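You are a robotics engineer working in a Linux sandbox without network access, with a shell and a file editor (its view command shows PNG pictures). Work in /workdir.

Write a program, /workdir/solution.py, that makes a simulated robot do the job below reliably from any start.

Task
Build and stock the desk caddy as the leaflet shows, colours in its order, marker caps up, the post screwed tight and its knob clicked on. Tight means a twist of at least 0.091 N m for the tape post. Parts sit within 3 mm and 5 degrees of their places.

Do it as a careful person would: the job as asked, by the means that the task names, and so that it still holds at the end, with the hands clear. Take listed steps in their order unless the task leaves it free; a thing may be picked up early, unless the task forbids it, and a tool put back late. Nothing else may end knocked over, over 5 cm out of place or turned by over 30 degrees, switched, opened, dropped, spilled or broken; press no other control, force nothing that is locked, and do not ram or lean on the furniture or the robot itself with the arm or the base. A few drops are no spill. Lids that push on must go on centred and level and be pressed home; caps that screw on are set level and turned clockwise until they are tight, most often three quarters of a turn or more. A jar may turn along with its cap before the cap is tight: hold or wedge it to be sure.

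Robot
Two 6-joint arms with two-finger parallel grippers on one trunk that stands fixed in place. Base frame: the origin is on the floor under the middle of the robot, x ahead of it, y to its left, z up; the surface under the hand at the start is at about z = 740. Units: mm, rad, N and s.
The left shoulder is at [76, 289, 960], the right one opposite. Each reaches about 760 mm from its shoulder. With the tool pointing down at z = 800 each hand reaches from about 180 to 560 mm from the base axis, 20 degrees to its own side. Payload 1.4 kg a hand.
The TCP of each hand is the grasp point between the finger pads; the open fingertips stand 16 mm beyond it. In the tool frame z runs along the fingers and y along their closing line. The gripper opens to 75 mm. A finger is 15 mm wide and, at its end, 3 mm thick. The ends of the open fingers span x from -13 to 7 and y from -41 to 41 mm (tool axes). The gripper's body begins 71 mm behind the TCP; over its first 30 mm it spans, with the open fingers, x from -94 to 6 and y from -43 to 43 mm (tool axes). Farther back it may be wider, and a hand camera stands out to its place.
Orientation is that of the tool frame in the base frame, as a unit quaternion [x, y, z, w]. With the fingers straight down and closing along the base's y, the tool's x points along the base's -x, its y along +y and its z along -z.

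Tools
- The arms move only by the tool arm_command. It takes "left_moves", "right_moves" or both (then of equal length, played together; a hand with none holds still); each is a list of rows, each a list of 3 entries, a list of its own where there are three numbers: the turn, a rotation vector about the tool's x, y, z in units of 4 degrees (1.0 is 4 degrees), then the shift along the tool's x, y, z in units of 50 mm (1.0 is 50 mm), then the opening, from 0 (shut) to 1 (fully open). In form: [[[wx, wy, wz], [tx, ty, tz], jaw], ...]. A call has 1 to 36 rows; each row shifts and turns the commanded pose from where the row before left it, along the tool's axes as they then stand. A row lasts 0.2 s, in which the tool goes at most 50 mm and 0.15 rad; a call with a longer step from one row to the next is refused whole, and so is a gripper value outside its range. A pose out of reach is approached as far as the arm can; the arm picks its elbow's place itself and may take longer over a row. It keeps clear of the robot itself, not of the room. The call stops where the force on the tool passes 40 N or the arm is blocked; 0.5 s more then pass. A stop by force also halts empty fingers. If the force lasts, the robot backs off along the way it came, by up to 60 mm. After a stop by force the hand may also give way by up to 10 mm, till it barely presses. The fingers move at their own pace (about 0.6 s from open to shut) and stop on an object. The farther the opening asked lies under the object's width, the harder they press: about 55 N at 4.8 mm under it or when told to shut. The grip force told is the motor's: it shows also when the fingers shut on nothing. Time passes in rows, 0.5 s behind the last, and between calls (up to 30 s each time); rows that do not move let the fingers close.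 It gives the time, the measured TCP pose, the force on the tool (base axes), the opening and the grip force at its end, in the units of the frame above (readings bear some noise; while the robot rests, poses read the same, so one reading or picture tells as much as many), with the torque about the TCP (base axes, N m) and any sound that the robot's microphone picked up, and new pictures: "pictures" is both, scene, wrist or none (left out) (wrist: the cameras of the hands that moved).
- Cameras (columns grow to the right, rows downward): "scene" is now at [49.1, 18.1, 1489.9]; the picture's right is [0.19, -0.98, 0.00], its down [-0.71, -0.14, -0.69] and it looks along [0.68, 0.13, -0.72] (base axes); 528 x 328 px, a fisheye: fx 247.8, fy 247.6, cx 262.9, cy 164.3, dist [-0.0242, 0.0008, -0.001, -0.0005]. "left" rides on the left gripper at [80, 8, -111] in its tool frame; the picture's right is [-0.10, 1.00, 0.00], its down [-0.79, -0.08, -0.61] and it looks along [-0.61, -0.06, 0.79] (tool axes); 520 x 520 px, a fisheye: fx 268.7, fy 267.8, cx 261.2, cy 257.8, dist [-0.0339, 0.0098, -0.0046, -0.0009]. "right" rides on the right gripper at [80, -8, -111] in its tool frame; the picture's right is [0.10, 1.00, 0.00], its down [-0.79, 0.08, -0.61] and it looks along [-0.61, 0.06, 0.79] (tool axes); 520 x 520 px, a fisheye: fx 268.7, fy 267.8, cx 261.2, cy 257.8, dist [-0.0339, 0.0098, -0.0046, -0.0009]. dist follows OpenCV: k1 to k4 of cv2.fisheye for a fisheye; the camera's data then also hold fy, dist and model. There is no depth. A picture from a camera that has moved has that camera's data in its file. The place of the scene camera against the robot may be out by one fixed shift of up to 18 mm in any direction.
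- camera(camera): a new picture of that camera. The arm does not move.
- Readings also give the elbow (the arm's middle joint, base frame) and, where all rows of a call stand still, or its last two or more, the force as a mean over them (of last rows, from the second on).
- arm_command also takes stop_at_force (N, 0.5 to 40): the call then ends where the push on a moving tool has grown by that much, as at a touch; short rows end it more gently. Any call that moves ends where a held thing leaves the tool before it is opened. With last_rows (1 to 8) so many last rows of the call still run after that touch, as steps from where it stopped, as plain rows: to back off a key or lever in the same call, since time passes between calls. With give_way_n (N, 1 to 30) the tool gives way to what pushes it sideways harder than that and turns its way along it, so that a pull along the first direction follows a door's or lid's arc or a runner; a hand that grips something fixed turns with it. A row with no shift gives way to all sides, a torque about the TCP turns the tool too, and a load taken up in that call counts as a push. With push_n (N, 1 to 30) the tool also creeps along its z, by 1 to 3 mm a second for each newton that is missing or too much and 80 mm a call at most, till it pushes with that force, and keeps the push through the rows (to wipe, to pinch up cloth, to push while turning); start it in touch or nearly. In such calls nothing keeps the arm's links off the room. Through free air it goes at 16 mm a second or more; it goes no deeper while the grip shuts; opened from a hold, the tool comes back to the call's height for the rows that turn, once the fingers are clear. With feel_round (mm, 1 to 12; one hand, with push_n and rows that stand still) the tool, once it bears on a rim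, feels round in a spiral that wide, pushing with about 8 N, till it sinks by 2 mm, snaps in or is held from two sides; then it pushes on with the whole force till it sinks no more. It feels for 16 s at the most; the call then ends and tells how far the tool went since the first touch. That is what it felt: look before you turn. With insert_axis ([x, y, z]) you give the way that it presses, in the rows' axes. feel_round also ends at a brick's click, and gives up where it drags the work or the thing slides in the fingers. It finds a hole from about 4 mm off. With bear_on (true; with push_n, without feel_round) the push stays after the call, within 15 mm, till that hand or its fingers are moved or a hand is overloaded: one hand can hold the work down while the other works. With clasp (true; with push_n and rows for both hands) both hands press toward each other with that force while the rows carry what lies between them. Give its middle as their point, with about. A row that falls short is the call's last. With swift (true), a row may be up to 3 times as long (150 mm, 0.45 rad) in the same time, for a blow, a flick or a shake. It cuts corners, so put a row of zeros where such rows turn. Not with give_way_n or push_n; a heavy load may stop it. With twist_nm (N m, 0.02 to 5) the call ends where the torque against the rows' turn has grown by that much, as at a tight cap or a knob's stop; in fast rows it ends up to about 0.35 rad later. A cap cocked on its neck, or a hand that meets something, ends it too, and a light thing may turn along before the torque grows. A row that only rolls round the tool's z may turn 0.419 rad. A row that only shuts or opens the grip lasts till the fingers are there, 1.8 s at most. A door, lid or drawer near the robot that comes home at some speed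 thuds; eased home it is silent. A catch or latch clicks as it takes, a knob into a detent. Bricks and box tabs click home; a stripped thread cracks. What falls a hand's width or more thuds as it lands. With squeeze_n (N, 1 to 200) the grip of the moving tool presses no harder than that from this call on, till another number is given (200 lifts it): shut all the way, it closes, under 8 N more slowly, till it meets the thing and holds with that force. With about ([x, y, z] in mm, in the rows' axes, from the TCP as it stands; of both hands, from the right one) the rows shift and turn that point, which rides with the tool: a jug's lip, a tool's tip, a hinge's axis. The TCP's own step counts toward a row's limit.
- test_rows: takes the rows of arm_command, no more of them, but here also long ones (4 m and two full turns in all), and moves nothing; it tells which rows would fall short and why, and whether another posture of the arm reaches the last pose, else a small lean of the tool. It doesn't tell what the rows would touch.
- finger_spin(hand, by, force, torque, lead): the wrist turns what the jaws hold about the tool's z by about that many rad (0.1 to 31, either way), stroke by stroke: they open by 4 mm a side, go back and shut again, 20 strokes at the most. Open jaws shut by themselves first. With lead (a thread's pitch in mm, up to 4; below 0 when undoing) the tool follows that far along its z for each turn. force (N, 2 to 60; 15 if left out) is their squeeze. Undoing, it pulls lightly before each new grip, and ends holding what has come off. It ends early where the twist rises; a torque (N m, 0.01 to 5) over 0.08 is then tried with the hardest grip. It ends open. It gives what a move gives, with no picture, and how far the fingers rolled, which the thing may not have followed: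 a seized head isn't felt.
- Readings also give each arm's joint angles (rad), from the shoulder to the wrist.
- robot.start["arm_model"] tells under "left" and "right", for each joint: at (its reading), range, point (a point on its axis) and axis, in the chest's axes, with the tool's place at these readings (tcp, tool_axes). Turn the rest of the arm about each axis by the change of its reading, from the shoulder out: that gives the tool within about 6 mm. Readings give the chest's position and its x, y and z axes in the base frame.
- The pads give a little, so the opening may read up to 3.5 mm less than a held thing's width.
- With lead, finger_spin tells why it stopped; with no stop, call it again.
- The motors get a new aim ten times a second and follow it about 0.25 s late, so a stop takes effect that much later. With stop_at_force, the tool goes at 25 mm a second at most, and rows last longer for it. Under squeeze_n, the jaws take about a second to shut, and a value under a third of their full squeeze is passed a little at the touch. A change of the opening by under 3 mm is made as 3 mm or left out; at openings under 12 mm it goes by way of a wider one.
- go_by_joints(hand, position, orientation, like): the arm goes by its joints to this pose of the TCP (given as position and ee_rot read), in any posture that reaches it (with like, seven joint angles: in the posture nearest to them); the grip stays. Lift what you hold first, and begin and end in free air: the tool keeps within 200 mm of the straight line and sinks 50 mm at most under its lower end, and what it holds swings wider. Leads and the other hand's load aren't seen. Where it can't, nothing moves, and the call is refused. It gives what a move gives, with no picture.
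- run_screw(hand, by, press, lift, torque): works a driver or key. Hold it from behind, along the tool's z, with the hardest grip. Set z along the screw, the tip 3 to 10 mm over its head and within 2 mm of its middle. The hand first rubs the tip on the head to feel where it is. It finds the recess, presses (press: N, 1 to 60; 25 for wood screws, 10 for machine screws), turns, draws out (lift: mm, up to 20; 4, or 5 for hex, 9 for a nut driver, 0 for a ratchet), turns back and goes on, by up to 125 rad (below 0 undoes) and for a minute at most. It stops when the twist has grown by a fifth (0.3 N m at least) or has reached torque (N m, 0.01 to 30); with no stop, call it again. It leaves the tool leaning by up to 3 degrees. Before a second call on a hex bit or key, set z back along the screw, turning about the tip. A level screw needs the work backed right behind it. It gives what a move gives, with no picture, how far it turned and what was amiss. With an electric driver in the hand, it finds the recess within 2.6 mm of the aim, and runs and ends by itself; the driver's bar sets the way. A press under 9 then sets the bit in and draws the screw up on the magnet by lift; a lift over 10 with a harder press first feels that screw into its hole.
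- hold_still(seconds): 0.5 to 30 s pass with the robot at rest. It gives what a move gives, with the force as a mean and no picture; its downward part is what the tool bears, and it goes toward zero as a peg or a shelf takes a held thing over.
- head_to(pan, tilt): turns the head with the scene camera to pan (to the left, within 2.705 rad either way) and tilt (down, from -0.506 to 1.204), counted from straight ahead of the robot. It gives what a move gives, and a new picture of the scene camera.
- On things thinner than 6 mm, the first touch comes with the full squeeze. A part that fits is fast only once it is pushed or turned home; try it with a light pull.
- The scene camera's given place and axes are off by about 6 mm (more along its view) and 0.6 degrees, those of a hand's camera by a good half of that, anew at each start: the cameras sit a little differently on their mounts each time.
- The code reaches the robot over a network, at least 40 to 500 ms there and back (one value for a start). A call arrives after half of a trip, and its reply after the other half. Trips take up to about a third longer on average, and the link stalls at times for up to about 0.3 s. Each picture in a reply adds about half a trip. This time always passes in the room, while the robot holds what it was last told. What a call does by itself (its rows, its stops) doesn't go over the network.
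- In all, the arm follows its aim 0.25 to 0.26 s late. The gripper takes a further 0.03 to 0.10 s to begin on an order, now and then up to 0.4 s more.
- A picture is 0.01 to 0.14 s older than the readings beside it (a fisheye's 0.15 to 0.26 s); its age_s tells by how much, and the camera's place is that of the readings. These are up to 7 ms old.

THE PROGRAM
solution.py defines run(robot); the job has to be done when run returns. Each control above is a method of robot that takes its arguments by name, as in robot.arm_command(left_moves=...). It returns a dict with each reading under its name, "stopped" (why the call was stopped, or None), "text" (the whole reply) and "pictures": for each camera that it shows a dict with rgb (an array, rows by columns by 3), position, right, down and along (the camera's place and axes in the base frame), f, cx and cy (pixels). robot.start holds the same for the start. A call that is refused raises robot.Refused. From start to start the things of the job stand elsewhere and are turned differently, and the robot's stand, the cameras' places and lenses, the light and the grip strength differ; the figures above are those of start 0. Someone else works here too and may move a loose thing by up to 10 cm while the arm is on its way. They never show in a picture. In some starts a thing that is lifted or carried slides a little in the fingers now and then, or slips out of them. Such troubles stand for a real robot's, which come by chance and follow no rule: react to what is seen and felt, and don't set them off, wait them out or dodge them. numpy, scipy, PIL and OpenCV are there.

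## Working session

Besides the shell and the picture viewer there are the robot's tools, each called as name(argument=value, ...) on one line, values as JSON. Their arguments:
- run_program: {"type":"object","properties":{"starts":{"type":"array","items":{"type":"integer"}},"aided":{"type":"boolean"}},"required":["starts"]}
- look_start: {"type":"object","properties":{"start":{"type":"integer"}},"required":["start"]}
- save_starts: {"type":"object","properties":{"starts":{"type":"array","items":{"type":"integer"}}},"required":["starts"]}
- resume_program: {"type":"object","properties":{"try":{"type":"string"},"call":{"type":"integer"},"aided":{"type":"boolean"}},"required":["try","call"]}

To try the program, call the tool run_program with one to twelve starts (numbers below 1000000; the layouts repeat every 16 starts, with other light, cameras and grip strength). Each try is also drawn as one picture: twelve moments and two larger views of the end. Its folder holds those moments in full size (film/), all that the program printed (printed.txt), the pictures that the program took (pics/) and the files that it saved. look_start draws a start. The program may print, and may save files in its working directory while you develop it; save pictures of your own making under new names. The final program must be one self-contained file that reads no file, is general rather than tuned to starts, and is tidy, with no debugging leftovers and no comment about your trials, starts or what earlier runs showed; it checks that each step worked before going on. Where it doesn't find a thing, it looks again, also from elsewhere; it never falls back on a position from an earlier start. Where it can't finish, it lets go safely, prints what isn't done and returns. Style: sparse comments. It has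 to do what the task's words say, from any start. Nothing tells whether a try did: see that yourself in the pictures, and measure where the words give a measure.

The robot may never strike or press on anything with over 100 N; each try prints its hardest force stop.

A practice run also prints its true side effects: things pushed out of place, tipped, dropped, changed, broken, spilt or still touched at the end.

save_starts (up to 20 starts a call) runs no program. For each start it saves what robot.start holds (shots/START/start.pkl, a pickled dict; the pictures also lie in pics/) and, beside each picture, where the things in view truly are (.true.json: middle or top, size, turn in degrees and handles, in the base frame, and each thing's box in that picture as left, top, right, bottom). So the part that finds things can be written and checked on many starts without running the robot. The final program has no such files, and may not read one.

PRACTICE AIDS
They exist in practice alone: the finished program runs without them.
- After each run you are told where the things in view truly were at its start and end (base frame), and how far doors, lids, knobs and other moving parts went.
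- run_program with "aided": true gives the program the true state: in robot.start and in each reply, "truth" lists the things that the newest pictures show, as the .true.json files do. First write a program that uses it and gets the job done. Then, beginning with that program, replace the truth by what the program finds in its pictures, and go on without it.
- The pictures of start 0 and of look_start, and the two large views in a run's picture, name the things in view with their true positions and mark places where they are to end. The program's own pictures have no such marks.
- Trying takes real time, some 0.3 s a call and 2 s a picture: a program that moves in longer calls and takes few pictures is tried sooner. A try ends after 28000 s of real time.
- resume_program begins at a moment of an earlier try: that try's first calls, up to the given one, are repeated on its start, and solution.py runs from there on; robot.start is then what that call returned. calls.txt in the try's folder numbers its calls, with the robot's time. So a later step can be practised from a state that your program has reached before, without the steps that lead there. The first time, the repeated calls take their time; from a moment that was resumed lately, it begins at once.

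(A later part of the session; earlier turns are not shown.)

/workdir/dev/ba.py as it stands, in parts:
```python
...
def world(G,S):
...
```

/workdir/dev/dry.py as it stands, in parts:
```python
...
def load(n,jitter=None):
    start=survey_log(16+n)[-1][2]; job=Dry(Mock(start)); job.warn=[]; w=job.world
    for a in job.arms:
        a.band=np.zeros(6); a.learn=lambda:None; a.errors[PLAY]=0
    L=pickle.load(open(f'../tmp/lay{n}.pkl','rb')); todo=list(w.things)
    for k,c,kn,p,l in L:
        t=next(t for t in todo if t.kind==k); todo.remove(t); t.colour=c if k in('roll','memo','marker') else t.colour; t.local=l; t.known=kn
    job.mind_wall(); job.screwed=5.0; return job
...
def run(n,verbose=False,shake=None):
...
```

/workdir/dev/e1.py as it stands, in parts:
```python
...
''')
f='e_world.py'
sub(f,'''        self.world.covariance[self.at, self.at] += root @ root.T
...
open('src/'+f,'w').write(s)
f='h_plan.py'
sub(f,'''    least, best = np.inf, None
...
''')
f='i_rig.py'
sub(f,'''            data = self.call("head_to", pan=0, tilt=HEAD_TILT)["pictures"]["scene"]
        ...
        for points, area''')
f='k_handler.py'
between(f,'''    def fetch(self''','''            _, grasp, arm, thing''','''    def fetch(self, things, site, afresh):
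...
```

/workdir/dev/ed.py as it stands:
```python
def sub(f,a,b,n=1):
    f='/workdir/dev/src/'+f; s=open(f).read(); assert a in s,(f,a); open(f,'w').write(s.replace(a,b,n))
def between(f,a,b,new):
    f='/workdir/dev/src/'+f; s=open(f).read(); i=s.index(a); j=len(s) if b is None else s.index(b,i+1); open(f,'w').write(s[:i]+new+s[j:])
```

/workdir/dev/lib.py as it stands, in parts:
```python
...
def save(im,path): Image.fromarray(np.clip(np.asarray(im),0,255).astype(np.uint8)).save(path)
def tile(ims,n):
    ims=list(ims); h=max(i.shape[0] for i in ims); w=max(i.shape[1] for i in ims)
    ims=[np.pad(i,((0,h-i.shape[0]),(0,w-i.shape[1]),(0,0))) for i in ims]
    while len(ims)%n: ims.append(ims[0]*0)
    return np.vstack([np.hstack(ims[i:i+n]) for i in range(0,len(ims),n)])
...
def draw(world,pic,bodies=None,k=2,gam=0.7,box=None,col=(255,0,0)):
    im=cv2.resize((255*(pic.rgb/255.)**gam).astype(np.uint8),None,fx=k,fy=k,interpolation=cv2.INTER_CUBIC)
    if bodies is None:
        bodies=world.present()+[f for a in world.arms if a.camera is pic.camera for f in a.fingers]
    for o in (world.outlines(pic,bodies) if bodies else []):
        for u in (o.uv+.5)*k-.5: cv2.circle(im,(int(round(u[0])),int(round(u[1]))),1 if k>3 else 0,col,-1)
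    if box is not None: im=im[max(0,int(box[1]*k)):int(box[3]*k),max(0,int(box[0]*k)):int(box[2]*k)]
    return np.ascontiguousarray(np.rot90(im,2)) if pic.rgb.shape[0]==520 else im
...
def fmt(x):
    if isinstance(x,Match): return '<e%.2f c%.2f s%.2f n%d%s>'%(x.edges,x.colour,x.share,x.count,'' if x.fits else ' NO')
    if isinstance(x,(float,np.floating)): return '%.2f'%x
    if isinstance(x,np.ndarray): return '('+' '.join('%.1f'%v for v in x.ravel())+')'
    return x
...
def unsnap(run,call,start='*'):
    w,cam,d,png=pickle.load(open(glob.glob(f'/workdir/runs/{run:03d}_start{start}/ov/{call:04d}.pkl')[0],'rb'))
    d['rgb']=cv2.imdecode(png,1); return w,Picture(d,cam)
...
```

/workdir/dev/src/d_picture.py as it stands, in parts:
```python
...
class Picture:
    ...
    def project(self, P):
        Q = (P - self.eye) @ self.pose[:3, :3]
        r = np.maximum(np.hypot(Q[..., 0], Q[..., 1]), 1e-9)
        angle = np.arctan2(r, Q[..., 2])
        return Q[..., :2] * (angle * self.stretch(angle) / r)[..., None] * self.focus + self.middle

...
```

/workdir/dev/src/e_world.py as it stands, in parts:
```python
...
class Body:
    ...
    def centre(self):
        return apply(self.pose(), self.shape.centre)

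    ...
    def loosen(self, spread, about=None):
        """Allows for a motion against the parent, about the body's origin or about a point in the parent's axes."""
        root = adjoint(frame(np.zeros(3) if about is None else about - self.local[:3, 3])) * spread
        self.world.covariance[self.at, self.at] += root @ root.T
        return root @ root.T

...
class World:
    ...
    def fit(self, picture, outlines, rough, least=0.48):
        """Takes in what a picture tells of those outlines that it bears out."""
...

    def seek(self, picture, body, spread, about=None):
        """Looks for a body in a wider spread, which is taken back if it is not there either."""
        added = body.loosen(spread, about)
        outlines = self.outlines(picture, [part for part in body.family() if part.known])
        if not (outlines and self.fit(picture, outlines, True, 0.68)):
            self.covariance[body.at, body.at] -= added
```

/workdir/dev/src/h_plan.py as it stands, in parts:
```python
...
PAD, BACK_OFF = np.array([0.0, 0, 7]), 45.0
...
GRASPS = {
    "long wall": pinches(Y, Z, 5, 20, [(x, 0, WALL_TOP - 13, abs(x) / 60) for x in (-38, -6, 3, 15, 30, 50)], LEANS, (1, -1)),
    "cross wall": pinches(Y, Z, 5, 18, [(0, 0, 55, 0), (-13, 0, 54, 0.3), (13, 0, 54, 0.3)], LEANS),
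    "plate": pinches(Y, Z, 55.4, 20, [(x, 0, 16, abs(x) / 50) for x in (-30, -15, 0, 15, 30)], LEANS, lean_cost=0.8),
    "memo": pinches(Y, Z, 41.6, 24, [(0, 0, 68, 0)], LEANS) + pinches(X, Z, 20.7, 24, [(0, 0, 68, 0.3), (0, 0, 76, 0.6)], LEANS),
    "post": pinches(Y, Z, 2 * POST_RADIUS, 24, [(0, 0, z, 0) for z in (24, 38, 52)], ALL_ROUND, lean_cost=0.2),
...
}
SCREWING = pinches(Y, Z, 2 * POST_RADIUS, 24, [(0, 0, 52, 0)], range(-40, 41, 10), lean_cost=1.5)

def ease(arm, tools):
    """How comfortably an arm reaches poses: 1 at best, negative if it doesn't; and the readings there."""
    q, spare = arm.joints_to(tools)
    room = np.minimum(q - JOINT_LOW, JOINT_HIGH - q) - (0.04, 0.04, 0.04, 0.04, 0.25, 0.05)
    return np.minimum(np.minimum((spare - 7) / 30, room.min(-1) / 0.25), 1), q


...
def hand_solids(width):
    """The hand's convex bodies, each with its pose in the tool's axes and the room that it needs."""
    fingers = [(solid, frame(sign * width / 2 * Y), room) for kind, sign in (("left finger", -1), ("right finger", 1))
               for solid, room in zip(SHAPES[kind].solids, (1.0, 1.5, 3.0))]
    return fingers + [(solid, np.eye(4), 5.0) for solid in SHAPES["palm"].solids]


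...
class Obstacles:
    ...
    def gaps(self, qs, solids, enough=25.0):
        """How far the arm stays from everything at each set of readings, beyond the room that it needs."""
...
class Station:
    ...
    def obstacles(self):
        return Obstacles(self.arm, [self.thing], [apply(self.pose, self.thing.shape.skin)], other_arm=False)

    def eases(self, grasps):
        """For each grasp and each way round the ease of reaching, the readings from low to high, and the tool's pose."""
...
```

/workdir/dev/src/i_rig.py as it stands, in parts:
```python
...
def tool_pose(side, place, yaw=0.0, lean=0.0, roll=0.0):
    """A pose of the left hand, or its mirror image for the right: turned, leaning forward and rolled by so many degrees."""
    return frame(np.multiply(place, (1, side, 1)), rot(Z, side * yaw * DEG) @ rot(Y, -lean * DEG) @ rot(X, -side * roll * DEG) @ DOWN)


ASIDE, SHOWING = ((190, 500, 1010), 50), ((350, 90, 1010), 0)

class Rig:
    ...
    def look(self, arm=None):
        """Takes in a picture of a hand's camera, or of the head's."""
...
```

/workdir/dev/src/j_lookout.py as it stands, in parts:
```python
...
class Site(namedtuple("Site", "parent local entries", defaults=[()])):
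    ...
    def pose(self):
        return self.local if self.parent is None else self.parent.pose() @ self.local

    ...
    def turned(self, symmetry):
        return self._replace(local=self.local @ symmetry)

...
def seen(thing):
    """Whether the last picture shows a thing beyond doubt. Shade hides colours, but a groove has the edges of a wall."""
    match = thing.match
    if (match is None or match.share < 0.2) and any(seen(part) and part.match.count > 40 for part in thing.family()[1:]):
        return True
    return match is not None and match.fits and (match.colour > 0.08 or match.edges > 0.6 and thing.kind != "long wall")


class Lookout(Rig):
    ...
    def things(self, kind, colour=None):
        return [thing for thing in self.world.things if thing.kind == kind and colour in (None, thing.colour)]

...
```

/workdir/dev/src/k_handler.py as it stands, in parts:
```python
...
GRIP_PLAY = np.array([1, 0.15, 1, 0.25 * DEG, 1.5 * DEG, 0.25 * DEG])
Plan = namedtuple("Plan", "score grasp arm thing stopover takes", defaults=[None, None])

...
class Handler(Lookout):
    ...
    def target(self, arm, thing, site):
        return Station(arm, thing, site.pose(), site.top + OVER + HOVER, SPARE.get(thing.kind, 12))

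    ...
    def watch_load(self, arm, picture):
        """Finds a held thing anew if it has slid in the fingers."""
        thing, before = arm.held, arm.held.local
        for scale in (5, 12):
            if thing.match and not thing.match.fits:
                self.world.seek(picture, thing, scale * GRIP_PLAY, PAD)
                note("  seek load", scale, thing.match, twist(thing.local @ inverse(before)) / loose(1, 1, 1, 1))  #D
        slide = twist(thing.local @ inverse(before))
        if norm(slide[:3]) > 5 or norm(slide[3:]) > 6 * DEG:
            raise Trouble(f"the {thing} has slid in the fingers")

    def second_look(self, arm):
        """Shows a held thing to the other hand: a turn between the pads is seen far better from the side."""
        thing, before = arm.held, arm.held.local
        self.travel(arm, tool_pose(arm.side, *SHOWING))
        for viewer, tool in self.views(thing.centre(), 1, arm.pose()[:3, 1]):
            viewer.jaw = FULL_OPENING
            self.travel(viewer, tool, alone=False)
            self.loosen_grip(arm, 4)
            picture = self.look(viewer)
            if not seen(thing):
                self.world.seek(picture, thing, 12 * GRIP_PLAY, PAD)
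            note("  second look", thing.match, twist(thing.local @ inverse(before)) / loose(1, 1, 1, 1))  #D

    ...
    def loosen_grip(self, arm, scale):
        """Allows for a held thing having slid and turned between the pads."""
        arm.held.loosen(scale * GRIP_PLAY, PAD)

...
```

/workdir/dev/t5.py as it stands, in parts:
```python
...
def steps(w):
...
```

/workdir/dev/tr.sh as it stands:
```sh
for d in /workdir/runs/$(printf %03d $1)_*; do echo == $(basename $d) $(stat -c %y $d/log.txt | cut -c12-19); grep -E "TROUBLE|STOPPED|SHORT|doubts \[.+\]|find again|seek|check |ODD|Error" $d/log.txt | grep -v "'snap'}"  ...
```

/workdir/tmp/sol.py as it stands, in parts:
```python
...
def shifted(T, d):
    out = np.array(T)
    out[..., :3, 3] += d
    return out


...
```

```bash
cd /workdir/dev; bash tr.sh 41 14 130; grep -h "second look" ../runs/041*/log.txt | cut -c1-110
```

```text
== 041_start100 00:29:40
== 041_start103 00:36:14
[61] TROUBLE the long wall is not down in its groove
[75]   seek load 5 <e0.65 c0.50 s0.35 n106> (0.8 -0.8 4.4 -0.1 -11.7 -1.1)
[75] TROUBLE the long wall has slid in the fingers
[89]   seek load 5 <e0.44 c0.50 s0.34 n103 NO> (0.0 -0.0 -0.0 -0.1 -0.0 -0.0)
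[89]   seek load 12 <e0.55 c0.50 s0.41 n124 NO> (0.0 -0.0 -0.0 -0.1 -0.0 -0.2)
[98] TROUBLE the long wall is held up
[112]   seek load 5 <e0.66 c0.50 s0.36 n109> (-5.5 0.4 8.2 -0.3 4.5 0.5)
[112] TROUBLE the long wall has slid in the fingers
[119] TROUBLE no hand can bring the long wall
[166] TROUBLE the long wall does not sit right
== 041_start106 00:35:48
[55] TROUBLE the long wall is not down in its groove
== 041_start107 00:31:09
[618] TROUBLE the white roll does not sit right
== 041_start92 00:32:35
[217] TROUBLE the post is not where it was
[234] find again post (0.4) (-0.0 -0.9 0.5 275.8 0.0 -0.5 -0.9 25.3 1.0 0.0 0.0 753.2)
[600] TROUBLE the white roll does not sit right
[694] TROUBLE (injected pivot) 14
[714] TROUBLE the red marker does not go in
[751] TROUBLE (injected pivot) -12
[776] TROUBLE (injected pivot) 22
[796] TROUBLE the green marker does not go in
== 041_start93 00:29:09
[59] TROUBLE (injected pivot) 6
[215] TROUBLE (injected pivot) -10
[705] TROUBLE (injected pivot) -18
[707] SHORT (0.8 26.6 -84.9 92.9 0.9 0.2)
[707] TROUBLE the right hand was stopped on its way
[711] SHORT (-0.7 6.5 -10.0 67.9 0.4 2.6)
[724] TROUBLE the red marker is not where it was
[739] find again red marker (0.3) (0.5 -0.1 0.9 400.6 0.1 1.0 0.0 -281.6 -0.9 0.1 0.5 745.0)
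[819] TROUBLE (injected pivot) 10
== 041_start94 00:37:00
[71] TROUBLE (injected pivot) -5
[121] TROUBLE (injected pivot) 12
[143] TROUBLE the cross wall does not go in
[255] TROUBLE (injected pivot) 15
[268] TROUBLE the post is held up
[672] TROUBLE (injected pivot) 10
[751] TROUBLE (injected pivot) -9
== 041_start95 00:34:17
[517] TROUBLE (injected pivot) 10
[614] TROUBLE (injected pivot) -10
[700] TROUBLE (injected pivot) 9
[726] TROUBLE (injected pivot) -22
[728] SHORT (0.2 21.6 -68.8 137.6 0.8 2.5)
[728] TROUBLE the right hand was stopped on its way
== 041_start96 00:29:57
[247] ODD {'stopped in row 1 (right hand)': 'the held thing left the tool; the commanded pose is now the measured one'}
[247] STOPPED stopped in row 1 (right hand): the held thing left the tool; the commanded pose is now the measured one
[247] TROUBLE the post has slipped out of the hand
[263] find again post (0.4) (0.0 -1.0 -0.0 272.4 0.0 0.0 -1.0 -318.8 1.0 0.0 0.0 753.2)
== 041_start97 00:28:41
== 041_start98 00:35:10
== 041_start99 00:44:06
[624] TROUBLE the knob does not go in
[688] TROUBLE no hand can bring the pink memo
[707] find again pink memo (0.4) (0.9 -0.4 0.0 394.1 0.4 0.9 0.0 287.0 0.0 0.0 1.0 740.0)
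[707] TROUBLE no hand can bring the pink memo
[722] find again pink memo (0.4) (-0.9 0.4 0.0 394.1 -0.4 -0.9 0.0 288.1 0.0 0.0 1.0 740.0)
[722] TROUBLE no hand can bring the pink memo
[737] find again pink memo (0.4) (-0.9 0.5 0.0 393.7 -0.5 -0.9 0.0 287.5 0.0 0.0 1.0 740.0)
[737] TROUBLE no hand can bring the pink memo
[752] find again pink memo (0.4) (0.9 -0.4 0.0 394.1 0.4 0.9 0.0 287.4 0.0 0.0 1.0 740.0)
[752] TROUBLE no hand can bring the pink memo
[767] find again pink memo (0.4) (-0.9 0.5 0.0 394.0 -0.5 -0.9 0.0 288.2 0.0 0.0 1.0 740.0)
[767] TROUBLE no hand can bring the pink memo
[782] find again pink memo (0.4) (0.9 -0.4 0.0 394.4 0.4 0.9 0.0 287.9 0.0 0.0 1.0 740.0)
[782] TROUBLE no hand can bring the pink memo
[68]   second look <e0.74 c0.86 s0.88 n387> (1.0 -0.4 1.1 0.2 -1.2 -1.4)
[82]   second look <e0.79 c0.82 s0.89 n391> (1.6 -0.2 1.3 0.3 9.9 1.2)
[105]   second look <e0.81 c0.88 s0.89 n389> (-1.4 0.0 -0.7 -0.3 5.4 1.2)
[119]   second look <e0.87 c0.86 s0.89 n389> (3.6 -0.1 -8.8 0.2 0.3 -0.1)
[126]   second look <e0.80 c0.86 s0.89 n389> (0.3 0.1 -0.0 0.1 0.0 -0.3)
[62]   second look <e0.87 c0.44 s0.81 n344> (-1.1 -0.7 1.2 -0.6 -0.7 0.1)
[81]   second look <e0.90 c0.41 s0.77 n327> (-1.5 -0.4 1.9 -0.5 -1.2 0.2)
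[721]   second look <e0.99 c0.89 s0.82 n130> (1.8 0.1 -1.1 0.1 -5.4 -0.1)
[803]   second look <e0.64 c0.88 s0.79 n120> (-1.4 0.0 1.3 0.1 -6.6 -0.1)
[150]   second look <e0.84 c0.42 s0.84 n179> (-0.3 0.1 -1.7 0.4 -7.9 -0.4)
[275]   second look <e0.94 c0.08 s0.66 n98> (-1.3 0.1 -1.0 -1.0 -3.4 -1.0)
[735]   second look <e0.97 c0.91 s0.78 n128> (-1.8 0.1 1.0 0.3 21.4 -0.2)
[631]   second look <e0.86 c0.50 s0.35 n41> (-1.3 -0.0 1.9 -0.2 2.3 0.1)
```

```bash
cd /workdir/dev; export OMP_NUM_THREADS=1; ls ../runs/041_start99/ck* | tail -1; grep "plan " ../runs/041_start99/log.txt | cut -c1-110| sed -n '1,2p;7,30p'; cat > _t.py <<'E'
from lib import *
_,tag,job=pickle.load(open(sorted(glob.glob('../runs/041_start99/ck*'))[-1],'rb'))
for arm in job.arms:
    print(arm.name,'offsets',arm.errors[OFFSETS]/DEG,[ (l,round(float(ease(arm,tool_pose(arm.side,(350,90,z),0,l)[None])[0][0]),2)) for z in (1010,990) for l in (0,15,30)])
step=job.steps[tag]; t=job.things(step.kind,step.colour)[0]; print(step.site.pose()[:3,3], job.things('leaflet')[0].pose()[:3,3])
for arm in job.arms:
    st=job.target(arm,t,step.site); G=GRASPS['memo']; E,Q,T=st.eases(G)
    for g,e,q,tt in zip(G,E,Q,T):
        for i in range(2):
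            if e[i]>-0.3:
                solids=hand_solids(g.width+5)
                print(arm.name,g.width,g.tool[:3,3].round(),'lean %.0f'%np.degrees(np.arccos(-g.tool[2,2])),i,'ease %.2f'%e[i],'gaps',st.obstacles.gaps(q[i],solids,5),'q',q[i][0])
E
python _t.py
```

```text
../runs/041_start99/ck_0687.pkl
[34] plan long wall right 0.87 lean 50.00 (20.4 0.0 48.3) None 
[59] plan long wall left 1.78 lean 0.00 (3.0 0.0 50.8) None 
[190] plan plate left 1.25 lean 10.00 (1.2 0.0 22.9) None 
[223] plan post right 1.54 lean 60.00 (-6.1 0.0 41.5) None 
[496] plan purple roll right 1.60 lean 20.00 (-2.4 0.0 20.1) None 
[519] plan orange roll right 1.63 lean 20.00 (-2.4 0.0 20.1) None 
[545] plan black roll right 1.63 lean 20.00 (-2.4 0.0 20.1) None 
[569] plan white roll right 1.63 lean 20.00 (-2.4 0.0 20.1) None 
[594] plan knob right 1.65 lean 20.00 (-2.4 0.0 18.6) None 
[660] plan yellow memo left 0.68 lean 30.00 (0.0 3.5 82.1) None 
left offsets [-0.07  0.19 -0.38  2.84  0.56 -3.28] [(0, -0.04), (15, 1.0), (30, 1.0), (0, 0.31), (15, 1.0), (30, 1.0)]
right offsets [ 1.08 -0.38 -0.23  2.75  2.99  5.47] [(0, -0.03), (15, 1.0), (30, 1.0), (0, 0.32), (15, 1.0), (30, 1.0)]
[555.74 162.75 752.87] [637.3   44.73 741.46]
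left 20.7 [ 0.  5. 72.] lean 50 1 ease 1.00 gaps [-2.99  5.    5.  ] q [ 0.31  0.54  2.01 -0.33  1.62  0.11]
left 20.7 [ 0.  4. 73.] lean 40 1 ease 1.00 gaps [-2.22  5.    5.  ] q [0.3  0.59 1.8  0.01 1.61 0.11]
left 20.7 [ 0.  3. 74.] lean 30 1 ease 1.00 gaps [-2.24  5.    5.  ] q [0.3  0.69 1.54 0.34 1.6  0.12]
left 20.7 [ 0.  2. 75.] lean 20 1 ease 0.89 gaps [-1.94  5.    5.  ] q [0.29 0.84 1.23 0.68 1.59 0.12]
left 20.7 [ 0.  5. 73.] lean 45 1 ease 1.00 gaps [-3.  5.  5.] q [ 0.3   0.56  1.91 -0.16  1.62  0.11]
left 20.7 [ 0.  5. 80.] lean 50 1 ease 1.00 gaps [-1.44  5.    5.  ] q [ 0.31  0.52  2.   -0.3   1.62  0.11]
left 20.7 [ 0.  4. 81.] lean 40 1 ease 1.00 gaps [-0.68  5.    5.  ] q [0.3  0.58 1.79 0.04 1.61 0.11]
left 20.7 [ 0.  3. 82.] lean 30 1 ease 1.00 gaps [-0.54  5.    5.  ] q [0.3  0.68 1.53 0.37 1.6  0.12]
left 20.7 [ 0.  2. 83.] lean 20 1 ease 0.78 gaps [-0.45  5.    5.  ] q [0.29 0.83 1.21 0.7  1.59 0.12]
left 20.7 [ 0.  5. 81.] lean 45 1 ease 1.00 gaps [-1.22  5.    5.  ] q [ 0.3   0.54  1.9  -0.13  1.62  0.11]
```

```bash
cd /workdir/dev; export OMP_NUM_THREADS=1; sed -n '/checkpoint 0/,/checkpoint 1$/p' ../runs/041_start103/log.txt | cut -c1-150 | grep -v "settle\|width\|stage\|sight\|at grasp" | head -50; cat > _t.py <<'E'
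from lib import *
ims=[]
for c in (48,75,89):
    w,p=unsnap(41,c,103); t=[a for a in w.arms if a.held][0].held; w.look(p); print(fmt(t.match))
    uv=p.project(t.centre()); ims.append(draw(w,p,[t],k=2,box=(uv[0]-110,uv[1]-200,uv[0]+110,uv[1]+130)))
save(tile(ims,3),'../tmp/a.png')
E
python _t.py
```

```text
[33] === checkpoint 0
[34] plan long wall right 0.67 lean 50.00 (8.4 0.0 48.3) None 
[47]   approach <e0.75 c0.50 s0.50 n127> (2.0 1.5 14.6 0.2 0.3 -0.3) grip (-0.8 -0.3 -0.8 0.3 -0.0 0.1)
[49]   approach <e0.85 c0.50 s0.50 n127> (3.5 -1.5 -2.7 -0.7 -0.1 0.1) grip (0.0 -0.2 -1.9 0.1 -0.0 0.1)
[50]   ready (0.8 -0.2 -5.9 -0.4 -0.2 -0.3)
[51]   touch 0.02 (-0.8 -0.7 3.4)
[53]   entry 6.00 (-3.7 3.0 6.2) (-0.2 -0.2 2.0)
[54]   entry 6.00 (-4.8 3.3 6.8) (2.5 0.8 2.3)
[55]   entry 6.00 (-4.7 0.5 5.4) (-3.6 -0.3 1.8)
[56]   entry 6.00 (-4.6 1.2 5.7) (-9.3 -1.8 0.7)
[57]   entry 6.00 (-2.7 1.6 5.0) (-9.9 -2.2 1.0)
[58]   entry 6.00 (-3.5 1.5 5.2) (-9.6 -1.8 1.4)
[59]   entry 6.00 (-4.1 4.5 4.9) (-8.4 -2.6 0.8)
[60]   entry 6.00 (-1.3 -2.2 -2.2) (-8.5 -1.6 -0.3)
[61]   level (-5.0 3.8 8.2 0.8 0.6 0.1) force (2.8 0.4 4.1)
[61] TROUBLE the long wall is not down in its groove
[68]   second look <e0.74 c0.86 s0.88 n387> (1.0 -0.4 1.1 0.2 -1.2 -1.4)
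[73]   approach <e0.45 c0.50 s0.35 n62> (2.8 1.7 14.5 -0.3 -1.7 -0.3) grip (0.4 -1.1 -1.7 0.1 -0.2 -1.7)
[75]   seek load 5 <e0.65 c0.50 s0.35 n106> (0.8 -0.8 4.4 -0.1 -11.7 -1.1)
[75] TROUBLE the long wall has slid in the fingers
[82]   second look <e0.79 c0.82 s0.89 n391> (1.6 -0.2 1.3 0.3 9.9 1.2)
[82] plan long wall right 0.59 lean 48.01 (8.7 -2.0 53.6) (413.8 37.1 744.0) 
[87]   approach <e0.60 c0.50 s0.39 n118> (3.7 -0.1 11.2 -1.1 -4.9 -0.1) grip (4.3 -2.9 5.2 1.0 -7.8 -2.9)
[89]   seek load 5 <e0.44 c0.50 s0.34 n103 NO> (0.0 -0.0 -0.0 -0.1 -0.0 -0.0)
[89]   seek load 12 <e0.55 c0.50 s0.41 n124 NO> (0.0 -0.0 -0.0 -0.1 -0.0 -0.2)
[89]   approach <e0.55 c0.50 s0.41 n124 NO> (2.0 -1.7 3.6 -0.2 -0.8 0.3) grip (4.3 -2.9 5.2 0.8 -7.8 -3.1)
[90]   ready (2.2 -1.3 3.7 -0.1 -0.7 -0.1)
[93]   entry 11.30 (2.7 -2.2 11.6) (-0.3 -1.6 4.4)
[94]   entry 11.30 (2.1 -3.2 10.1) (-1.0 -0.3 3.9)
[95]   entry 11.30 (2.0 -2.2 7.1) (0.5 -1.5 3.7)
[98] TROUBLE the long wall is held up
[105]   second look <e0.81 c0.88 s0.89 n389> (-1.4 0.0 -0.7 -0.3 5.4 1.2)
[105] plan long wall right 0.56 lean 47.59 (9.0 -2.6 53.7) (413.2 37.5 744.0) 
[110]   approach <e0.65 c0.50 s0.39 n119> (3.3 -0.3 11.1 0.9 -4.4 0.2) grip (5.0 -3.1 5.5 0.1 -7.3 -1.4)
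[112]   seek load 5 <e0.66 c0.50 s0.36 n109> (-5.5 0.4 8.2 -0.3 4.5 0.5)
[112] TROUBLE the long wall has slid in the fingers
[119]   second look <e0.87 c0.86 s0.89 n389> (3.6 -0.1 -8.8 0.2 0.3 -0.1)
[119] TROUBLE no hand can bring the long wall
[126]   second look <e0.80 c0.86 s0.89 n389> (0.3 0.1 -0.0 0.1 0.0 -0.3)
[126] plan long wall right 1.30 lean 47.48 (9.0 -2.7 54.3) (412.5 37.6 744.2) 
[131]   approach <e0.62 c0.50 s0.39 n118> (-0.9 -0.6 9.6 -0.6 -2.0 -0.2) grip (5.9 -2.3 6.1 0.4 -5.2 -2.1)
[133]   approach <e0.41 c0.50 s0.39 n119> (-2.0 0.4 -1.5 -0.1 0.7 0.3) grip (6.3 -2.3 6.2 0.2 -4.8 -2.3)
[134]   ready (-1.6 2.2 -2.0 0.2 0.3 0.1)
[135]   entry 11.30 (2.0 -2.1 8.3) (-0.1 -0.6 4.0)
[136]   entry 11.30 (2.0 -0.9 7.5) (-0.4 -2.3 4.1)
[137]   entry 11.30 (2.0 -0.3 4.4) (-0.6 -0.7 2.5)
[138]   down (2.2 -0.7 -0.9 -0.4 -0.7 0.6) force (0.0 -0.5 2.2)
[142]   released (-0.6 0.2 2.4 -0.1 1.2 -0.2)
[142] plan long wall right 0.68 lean 50.00 (8.4 0.0 48.3) None 
[154]   approach <e0.93 c0.50 s0.50 n123> (1.0 -0.5 12.0 -0.1 -0.9 -0.1) grip (0.8 -0.0 -0.3 0.1 1.5 -0.0)Traceback (most recent call last):
  File "/workdir/dev/_t.py", line 4, in <module>
    w,p=unsnap(41,c,103); t=[a for a in w.arms if a.held][0].held; w.look(p); print(fmt(t.match))
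        ~~~~~~^^^^^^^^^^
  File "/workdir/dev/lib.py", line 53, in unsnap
    w,cam,d,png=pickle.load(open(glob.glob(f'/workdir/runs/{run:03d}_start{start}/ov/{call:04d}.pkl')[0],'rb'))
                                 ~~~~~~~~~~~~~~~~~~~~~~~~~~~~~~~~~~~~~~~~~~~~~~~~~~~~~~~~~~~~~~~~~~~~^^^
IndexError: list index out of range
```

View /workdir/tmp/a.png

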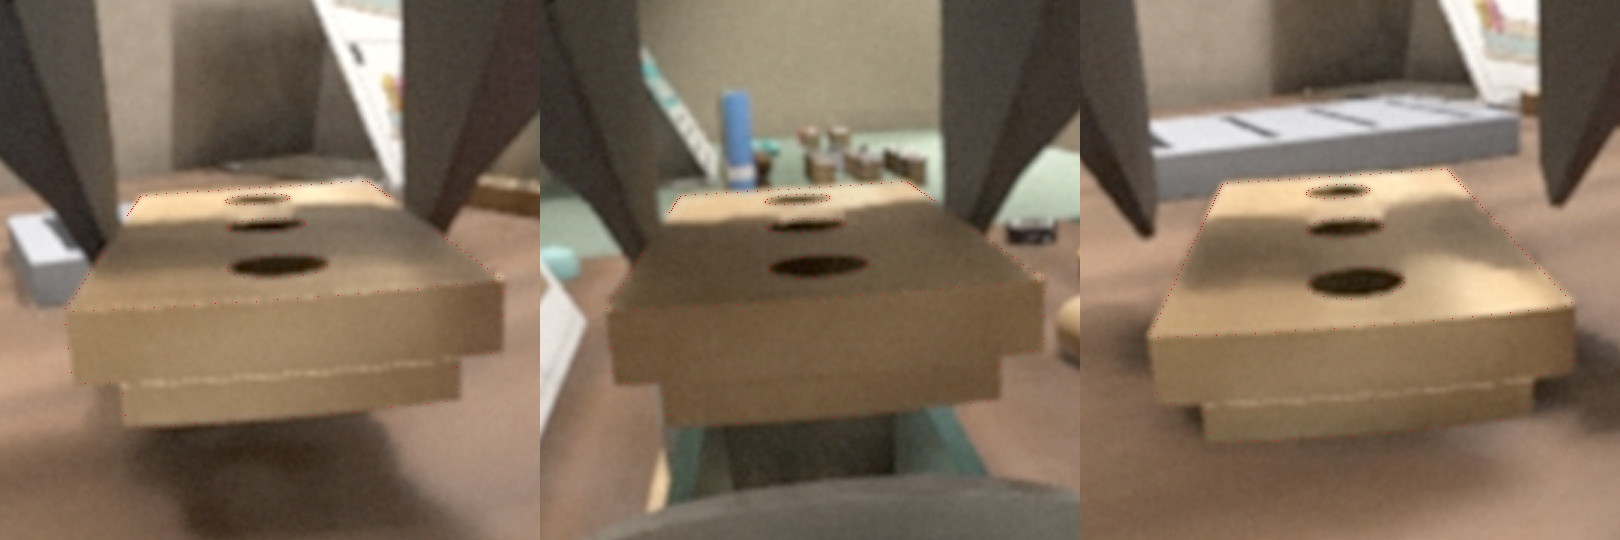

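```bash
cd /workdir/dev; export OMP_NUM_THREADS=1; cat > _t.py <<'E'
from lib import *
ims=[]
for c in (47,68,73):
    w,p=unsnap(41,c,103); t=[a for a in w.arms if a.held][0].held; w.look(p); print(fmt(t.match))
    uv=p.project(t.centre()); ims.append(draw(w,p,[t],k=2,box=(uv[0]-130,uv[1]-170,uv[0]+130,uv[1]+110)))
save(tile(ims,3),'../tmp/a.png')
E
python _t.py
```

```text
<e0.75 c0.50 s0.50 n127>
<e0.74 c0.86 s0.88 n387>
<e0.45 c0.50 s0.35 n62>
```

View /workdir/tmp/a.png

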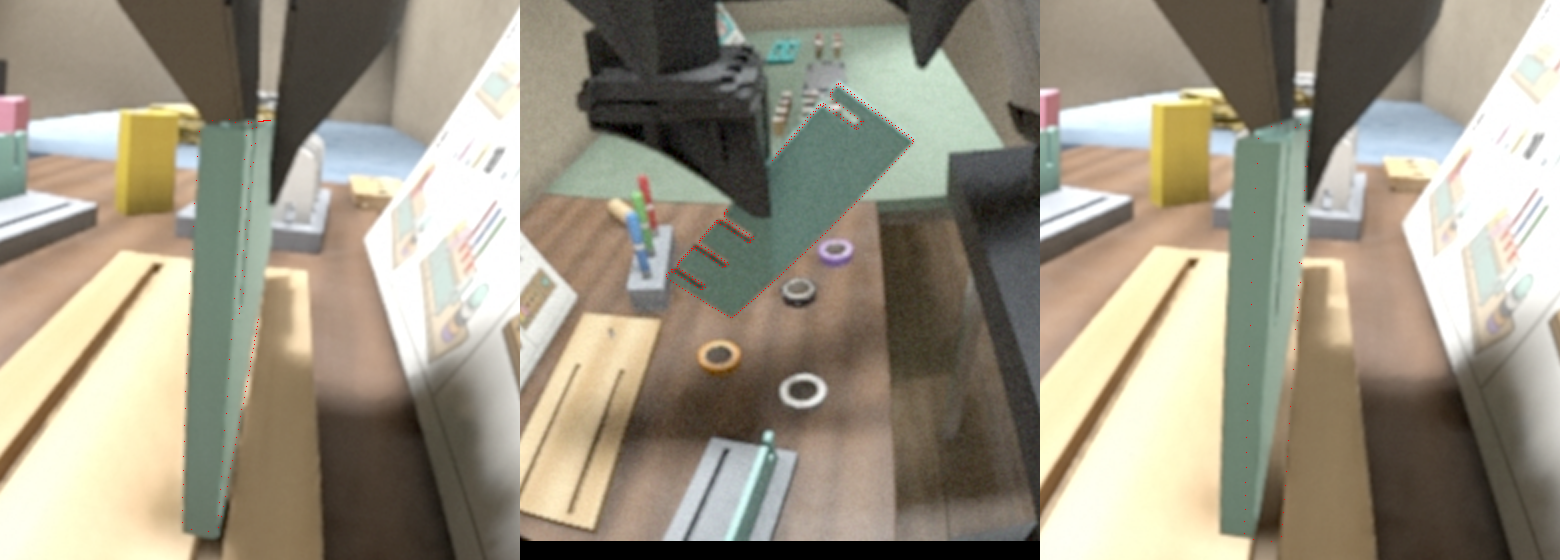

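```bash
cd /workdir/dev; export OMP_NUM_THREADS=1; cat > _e.py <<'E'
from ed import *
sub('i_rig.py','((350, 90, 1010), 0)','((370, 90, 1010), 0, 20)')
sub('k_handler.py','''Plan = namedtuple''','''SLIDING = GRIP_PLAY * (1, 0, 1, 0, 1, 0)
Plan = namedtuple''')
sub('k_handler.py','self.world.seek(picture, thing, scale * GRIP_PLAY, PAD)','self.world.seek(picture, thing, scale * SLIDING + 2 * GRIP_PLAY, PAD, 0.85)')
sub('k_handler.py','for scale in (5, 12):','for scale in (3, 10):')
sub('k_handler.py','''            self.loosen_grip(arm, 4)
            picture = self.look(viewer)
            if not seen(thing):
                self.world.seek(picture, thing, 12 * GRIP_PLAY, PAD)''','''            thing.loosen(4 * SLIDING, PAD)
            picture = self.look(viewer)
            if not seen(thing):
                self.world.seek(picture, thing, 12 * SLIDING, PAD)''')
sub('e_world.py','def seek(self, picture, body, spread, about=None):','def seek(self, picture, body, spread, about=None, least=0.68):')
sub('e_world.py','self.fit(picture, outlines, True, 0.68)','self.fit(picture, outlines, True, least)')
sub('h_plan.py','''SCREWING =''','''GRASPS = {kind: grasps + [grasp._replace(slack=2.5, cost=grasp.cost + 1.4) for grasp in grasps] for kind, grasps in GRASPS.items()}
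SCREWING =''')
E
python _e.py; cat > shake.py <<'E'
from dry import *
import dry
def mk(seed):
    def shake(job):
        rng=np.random.default_rng(seed); b=job.base
        d=np.array([rng.uniform(4,14),rng.uniform(-10,10),0]); a=rng.choice((-1,1))*rng.uniform(2,6)*DEG
        b.local=shifted(turned(b.local,a*Z,b.centre()),d)
        rel=job.release
        def release(arm,site):
            t=arm.held; rel(arm,site)
            if site.parent is b and t.kind in('memo','marker'): t.local=shifted(turned(t.local,rng.normal(size=3)*(1,1,0)*0.5*DEG,t.local[:3,3]),rng.uniform(-1.5,1.5,3)*(1,1,0))
        job.release=release
    return shake
for n in sys.argv[2:]: run(int(n),shake=mk(int(sys.argv[1])*16+int(n)))
E
(timeout 560 sh -c 'python shake.py 1 3 7 11 4 10 1 2 0 5 6; python shake.py 3 3 7 11' > ../tmp/o1 2>&1 & timeout 560 sh -c 'python shake.py 2 3 7 11 4 10 8 9 12 13 14 15;  python shake.py 4 3 7 11' > ../tmp/o2 2>&1; wait); cat ../tmp/o1 ../tmp/o2 | cut -c1-300
```

```text
3 27s loR0.3/50 plL1.6/0* plR0.4/45 meL1.3/19* meL0.8/29 meL0.8/29 maR0.4/50
7 35s loR0.5/50 crL2.6/10* plL0.0/19* poR1.2/119* meL0.7/50 meR0.6/40
11 15s loL0.7/50 crL0.9/45 plL0.5/19 meL0.8/50
4 30s poR2.5/80* roR1.2/45*
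10 32s poR2.2/90* meR0.9/10
1 23s poR1.9/119*
2 28s poR2.4/80*
0 30s poR1.4/100* roR0.9/10
5 13s
6 13s roR1.0/45 meL1.2/40*
3 23s loR0.3/50 plL1.6/0* plR0.5/45 meL1.3/19* meL0.8/29 meL0.8/29 maR0.5/50
7 34s loR0.5/50 crL2.6/10* plL-0.0/19* poR1.2/119* meL0.6/40 meL0.4/29
11 17s loL0.6/45 plL0.8/19 meL0.9/29
3 21s loR-1.4/50 plL0.9/19 meL1.3/19* meL0.8/29 meL-0.4/29 maR0.7/50 U-0.23 U-0.23 U-0.23 U-0.22 U-0.23 U-0.23
7 30s loL0.8/50 crL2.6/10* plL-0.3/19* plR0.9/19 poR1.2/119* meR0.6/40
11 14s loL0.9/50 crL0.7/50 plL0.4/45 meL0.9/19 meL1.0/50
4 33s poR2.6/80* roR1.3/45*
10 30s poR2.2/90* meR0.9/10
8 47s poR1.5/100*
9 13s maR0.7/50
12 32s poR2.7/45*
13 24s poR3.0/50*
14 14s
15 18s
3 20s loR0.5/50 plL1.8/0* plR0.7/45 meL1.3/19* meL0.8/29 meL0.8/29 maR0.7/50
7 29s loL1.0/50 crL2.6/10* plL-0.3/19* plR0.9/19 poR1.2/119* meL2.0/0*
11 14s loL1.0/50 crL0.9/45 plL0.5/45 meL1.0/19 meL1.0/50
```

```bash
cd /workdir; ls; ls dev dev/src dev/old; head -c 1500 solution.py; wc -l dev/src/*
```

```text
dev
pics
runs
shots
solution.py
start0
tmp
dev:
__pycache__
_e.py
_t.py
b1.py
ba.py
build.py
d1.py
d2.py
d3.py
d4.py
d5.py
d6.py
d7.py
d8.py
d9.py
dry.py
dry16.sh
dv.py
e1.py
ed.py
ent.py
explib.py
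f1.py
f2.py
f3.py
f4.py
f5.py
fan.py
fing.py
fitshape.py
full.py
harness.sh
k2.py
k3.py
k4.py
k5.py
k6.py
k7.py
k8.py
kfit.py
kin.py
kn.py
kp.py
l1.py
lib.py
m1.py
m2.py
m3.py
m4.py
m5.py
m6.py
mk.py
old
old_geom.py
ov.py
plot.py
pv.py
run16.sh
s1.py
s2.py
s3.py
s4.py
s5.py
s6.py
sc.py
sc2.py
sc3.py
sc4.py
shake.py
shp.py
slides.py
src
st.py
st2.py
st3.py
st4.py
t1.py
t2.py
t3.py
t4.py
t5.py
t6.py
tr.sh
util.py
w1.py
z.py
z2.py

dev/old:
j_job_v1.py
solution_039.py
src_036
src_037
src_038
src_039
src_stones

dev/src:
a_geom.py
b_parts.py
c_kin.py
d_picture.py
e_world.py
f_arm.py
g_search.py
h_plan.py
i_rig.py
j_lookout.py
k_handler.py
l_job.py
import sys; sys.path.insert(0,'/workdir/dev')
from lib import *
FAULTS={92:({},{},{15:14,16:-12,17:22}),93:({},{},{0:6,6:-10,15:-18,17:10}),94:({},{},{1:-5,3:12,7:15,13:10,16:-9}),95:({},{},{8:10,12:-10,15:9,16:-22})}
def run(robot):
    job,first=begin(robot); faulty(job,*FAULTS.get(start_number(),({},{}))).run()
   272 dev/src/a_geom.py
   177 dev/src/b_parts.py
    66 dev/src/c_kin.py
   132 dev/src/d_picture.py
   289 dev/src/e_world.py
   149 dev/src/f_arm.py
   221 dev/src/g_search.py
   307 dev/src/h_plan.py
   152 dev/src/i_rig.py
   205 dev/src/j_lookout.py
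   331 dev/src/k_handler.py
   219 dev/src/l_job.py
  2520 total
```

```bash
cd /workdir; cp -r dev/src dev/old/src_041b; cat dev/harness.sh; cat dev/build.py
```

```text
cat > /workdir/solution.py <<EOT
import sys; sys.path.insert(0,'/workdir/dev')
from lib import *
def run(robot):
    job,first=begin(robot${1:+,'$1'}); job.run()
EOT
import glob,re,sys,py_compile
parts=[]
for f in sorted(glob.glob('/workdir/dev/src/*.py')):
    parts.append('\n'.join(l for l in open(f).read().rstrip().split('\n') if not l.rstrip().endswith('#D')))
s='\n\n\n'.join(parts)+'\n\n\ndef run(robot):\n    Job(robot).run()\n'
s=re.sub(r'\n{4,}','\n\n\n',s)
s=re.sub(r'\n\n\n(    def )',r'\n\n\1',s)
out=sys.argv[1] if len(sys.argv)>1 else '/workdir/solution.py'
open(out,'w').write(s); py_compile.compile(out,'/tmp/x.pyc',doraise=True)
import ast,builtins,symtable
top=symtable.symtable(s,out,'exec'); names={x.get_name() for x in top.get_symbols() if x.is_assigned() or x.is_imported() or x.is_namespace()}|set(dir(builtins))
used=set()
def walk(t):
    for x in t.get_symbols():
        if x.is_referenced() and (x.is_global() or t is top):
            used.add(x.get_name())
            if x.get_name() not in names: print('UNDEFINED',x.get_name(),t.get_name())
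    for c in t.get_children(): walk(c)
walk(top)
print(out,len(s.split('\n')),'lines; unused:',sorted(names-used-set(dir(builtins))-{'run'}), 'longest',max(map(len,s.split('\n'))))
```

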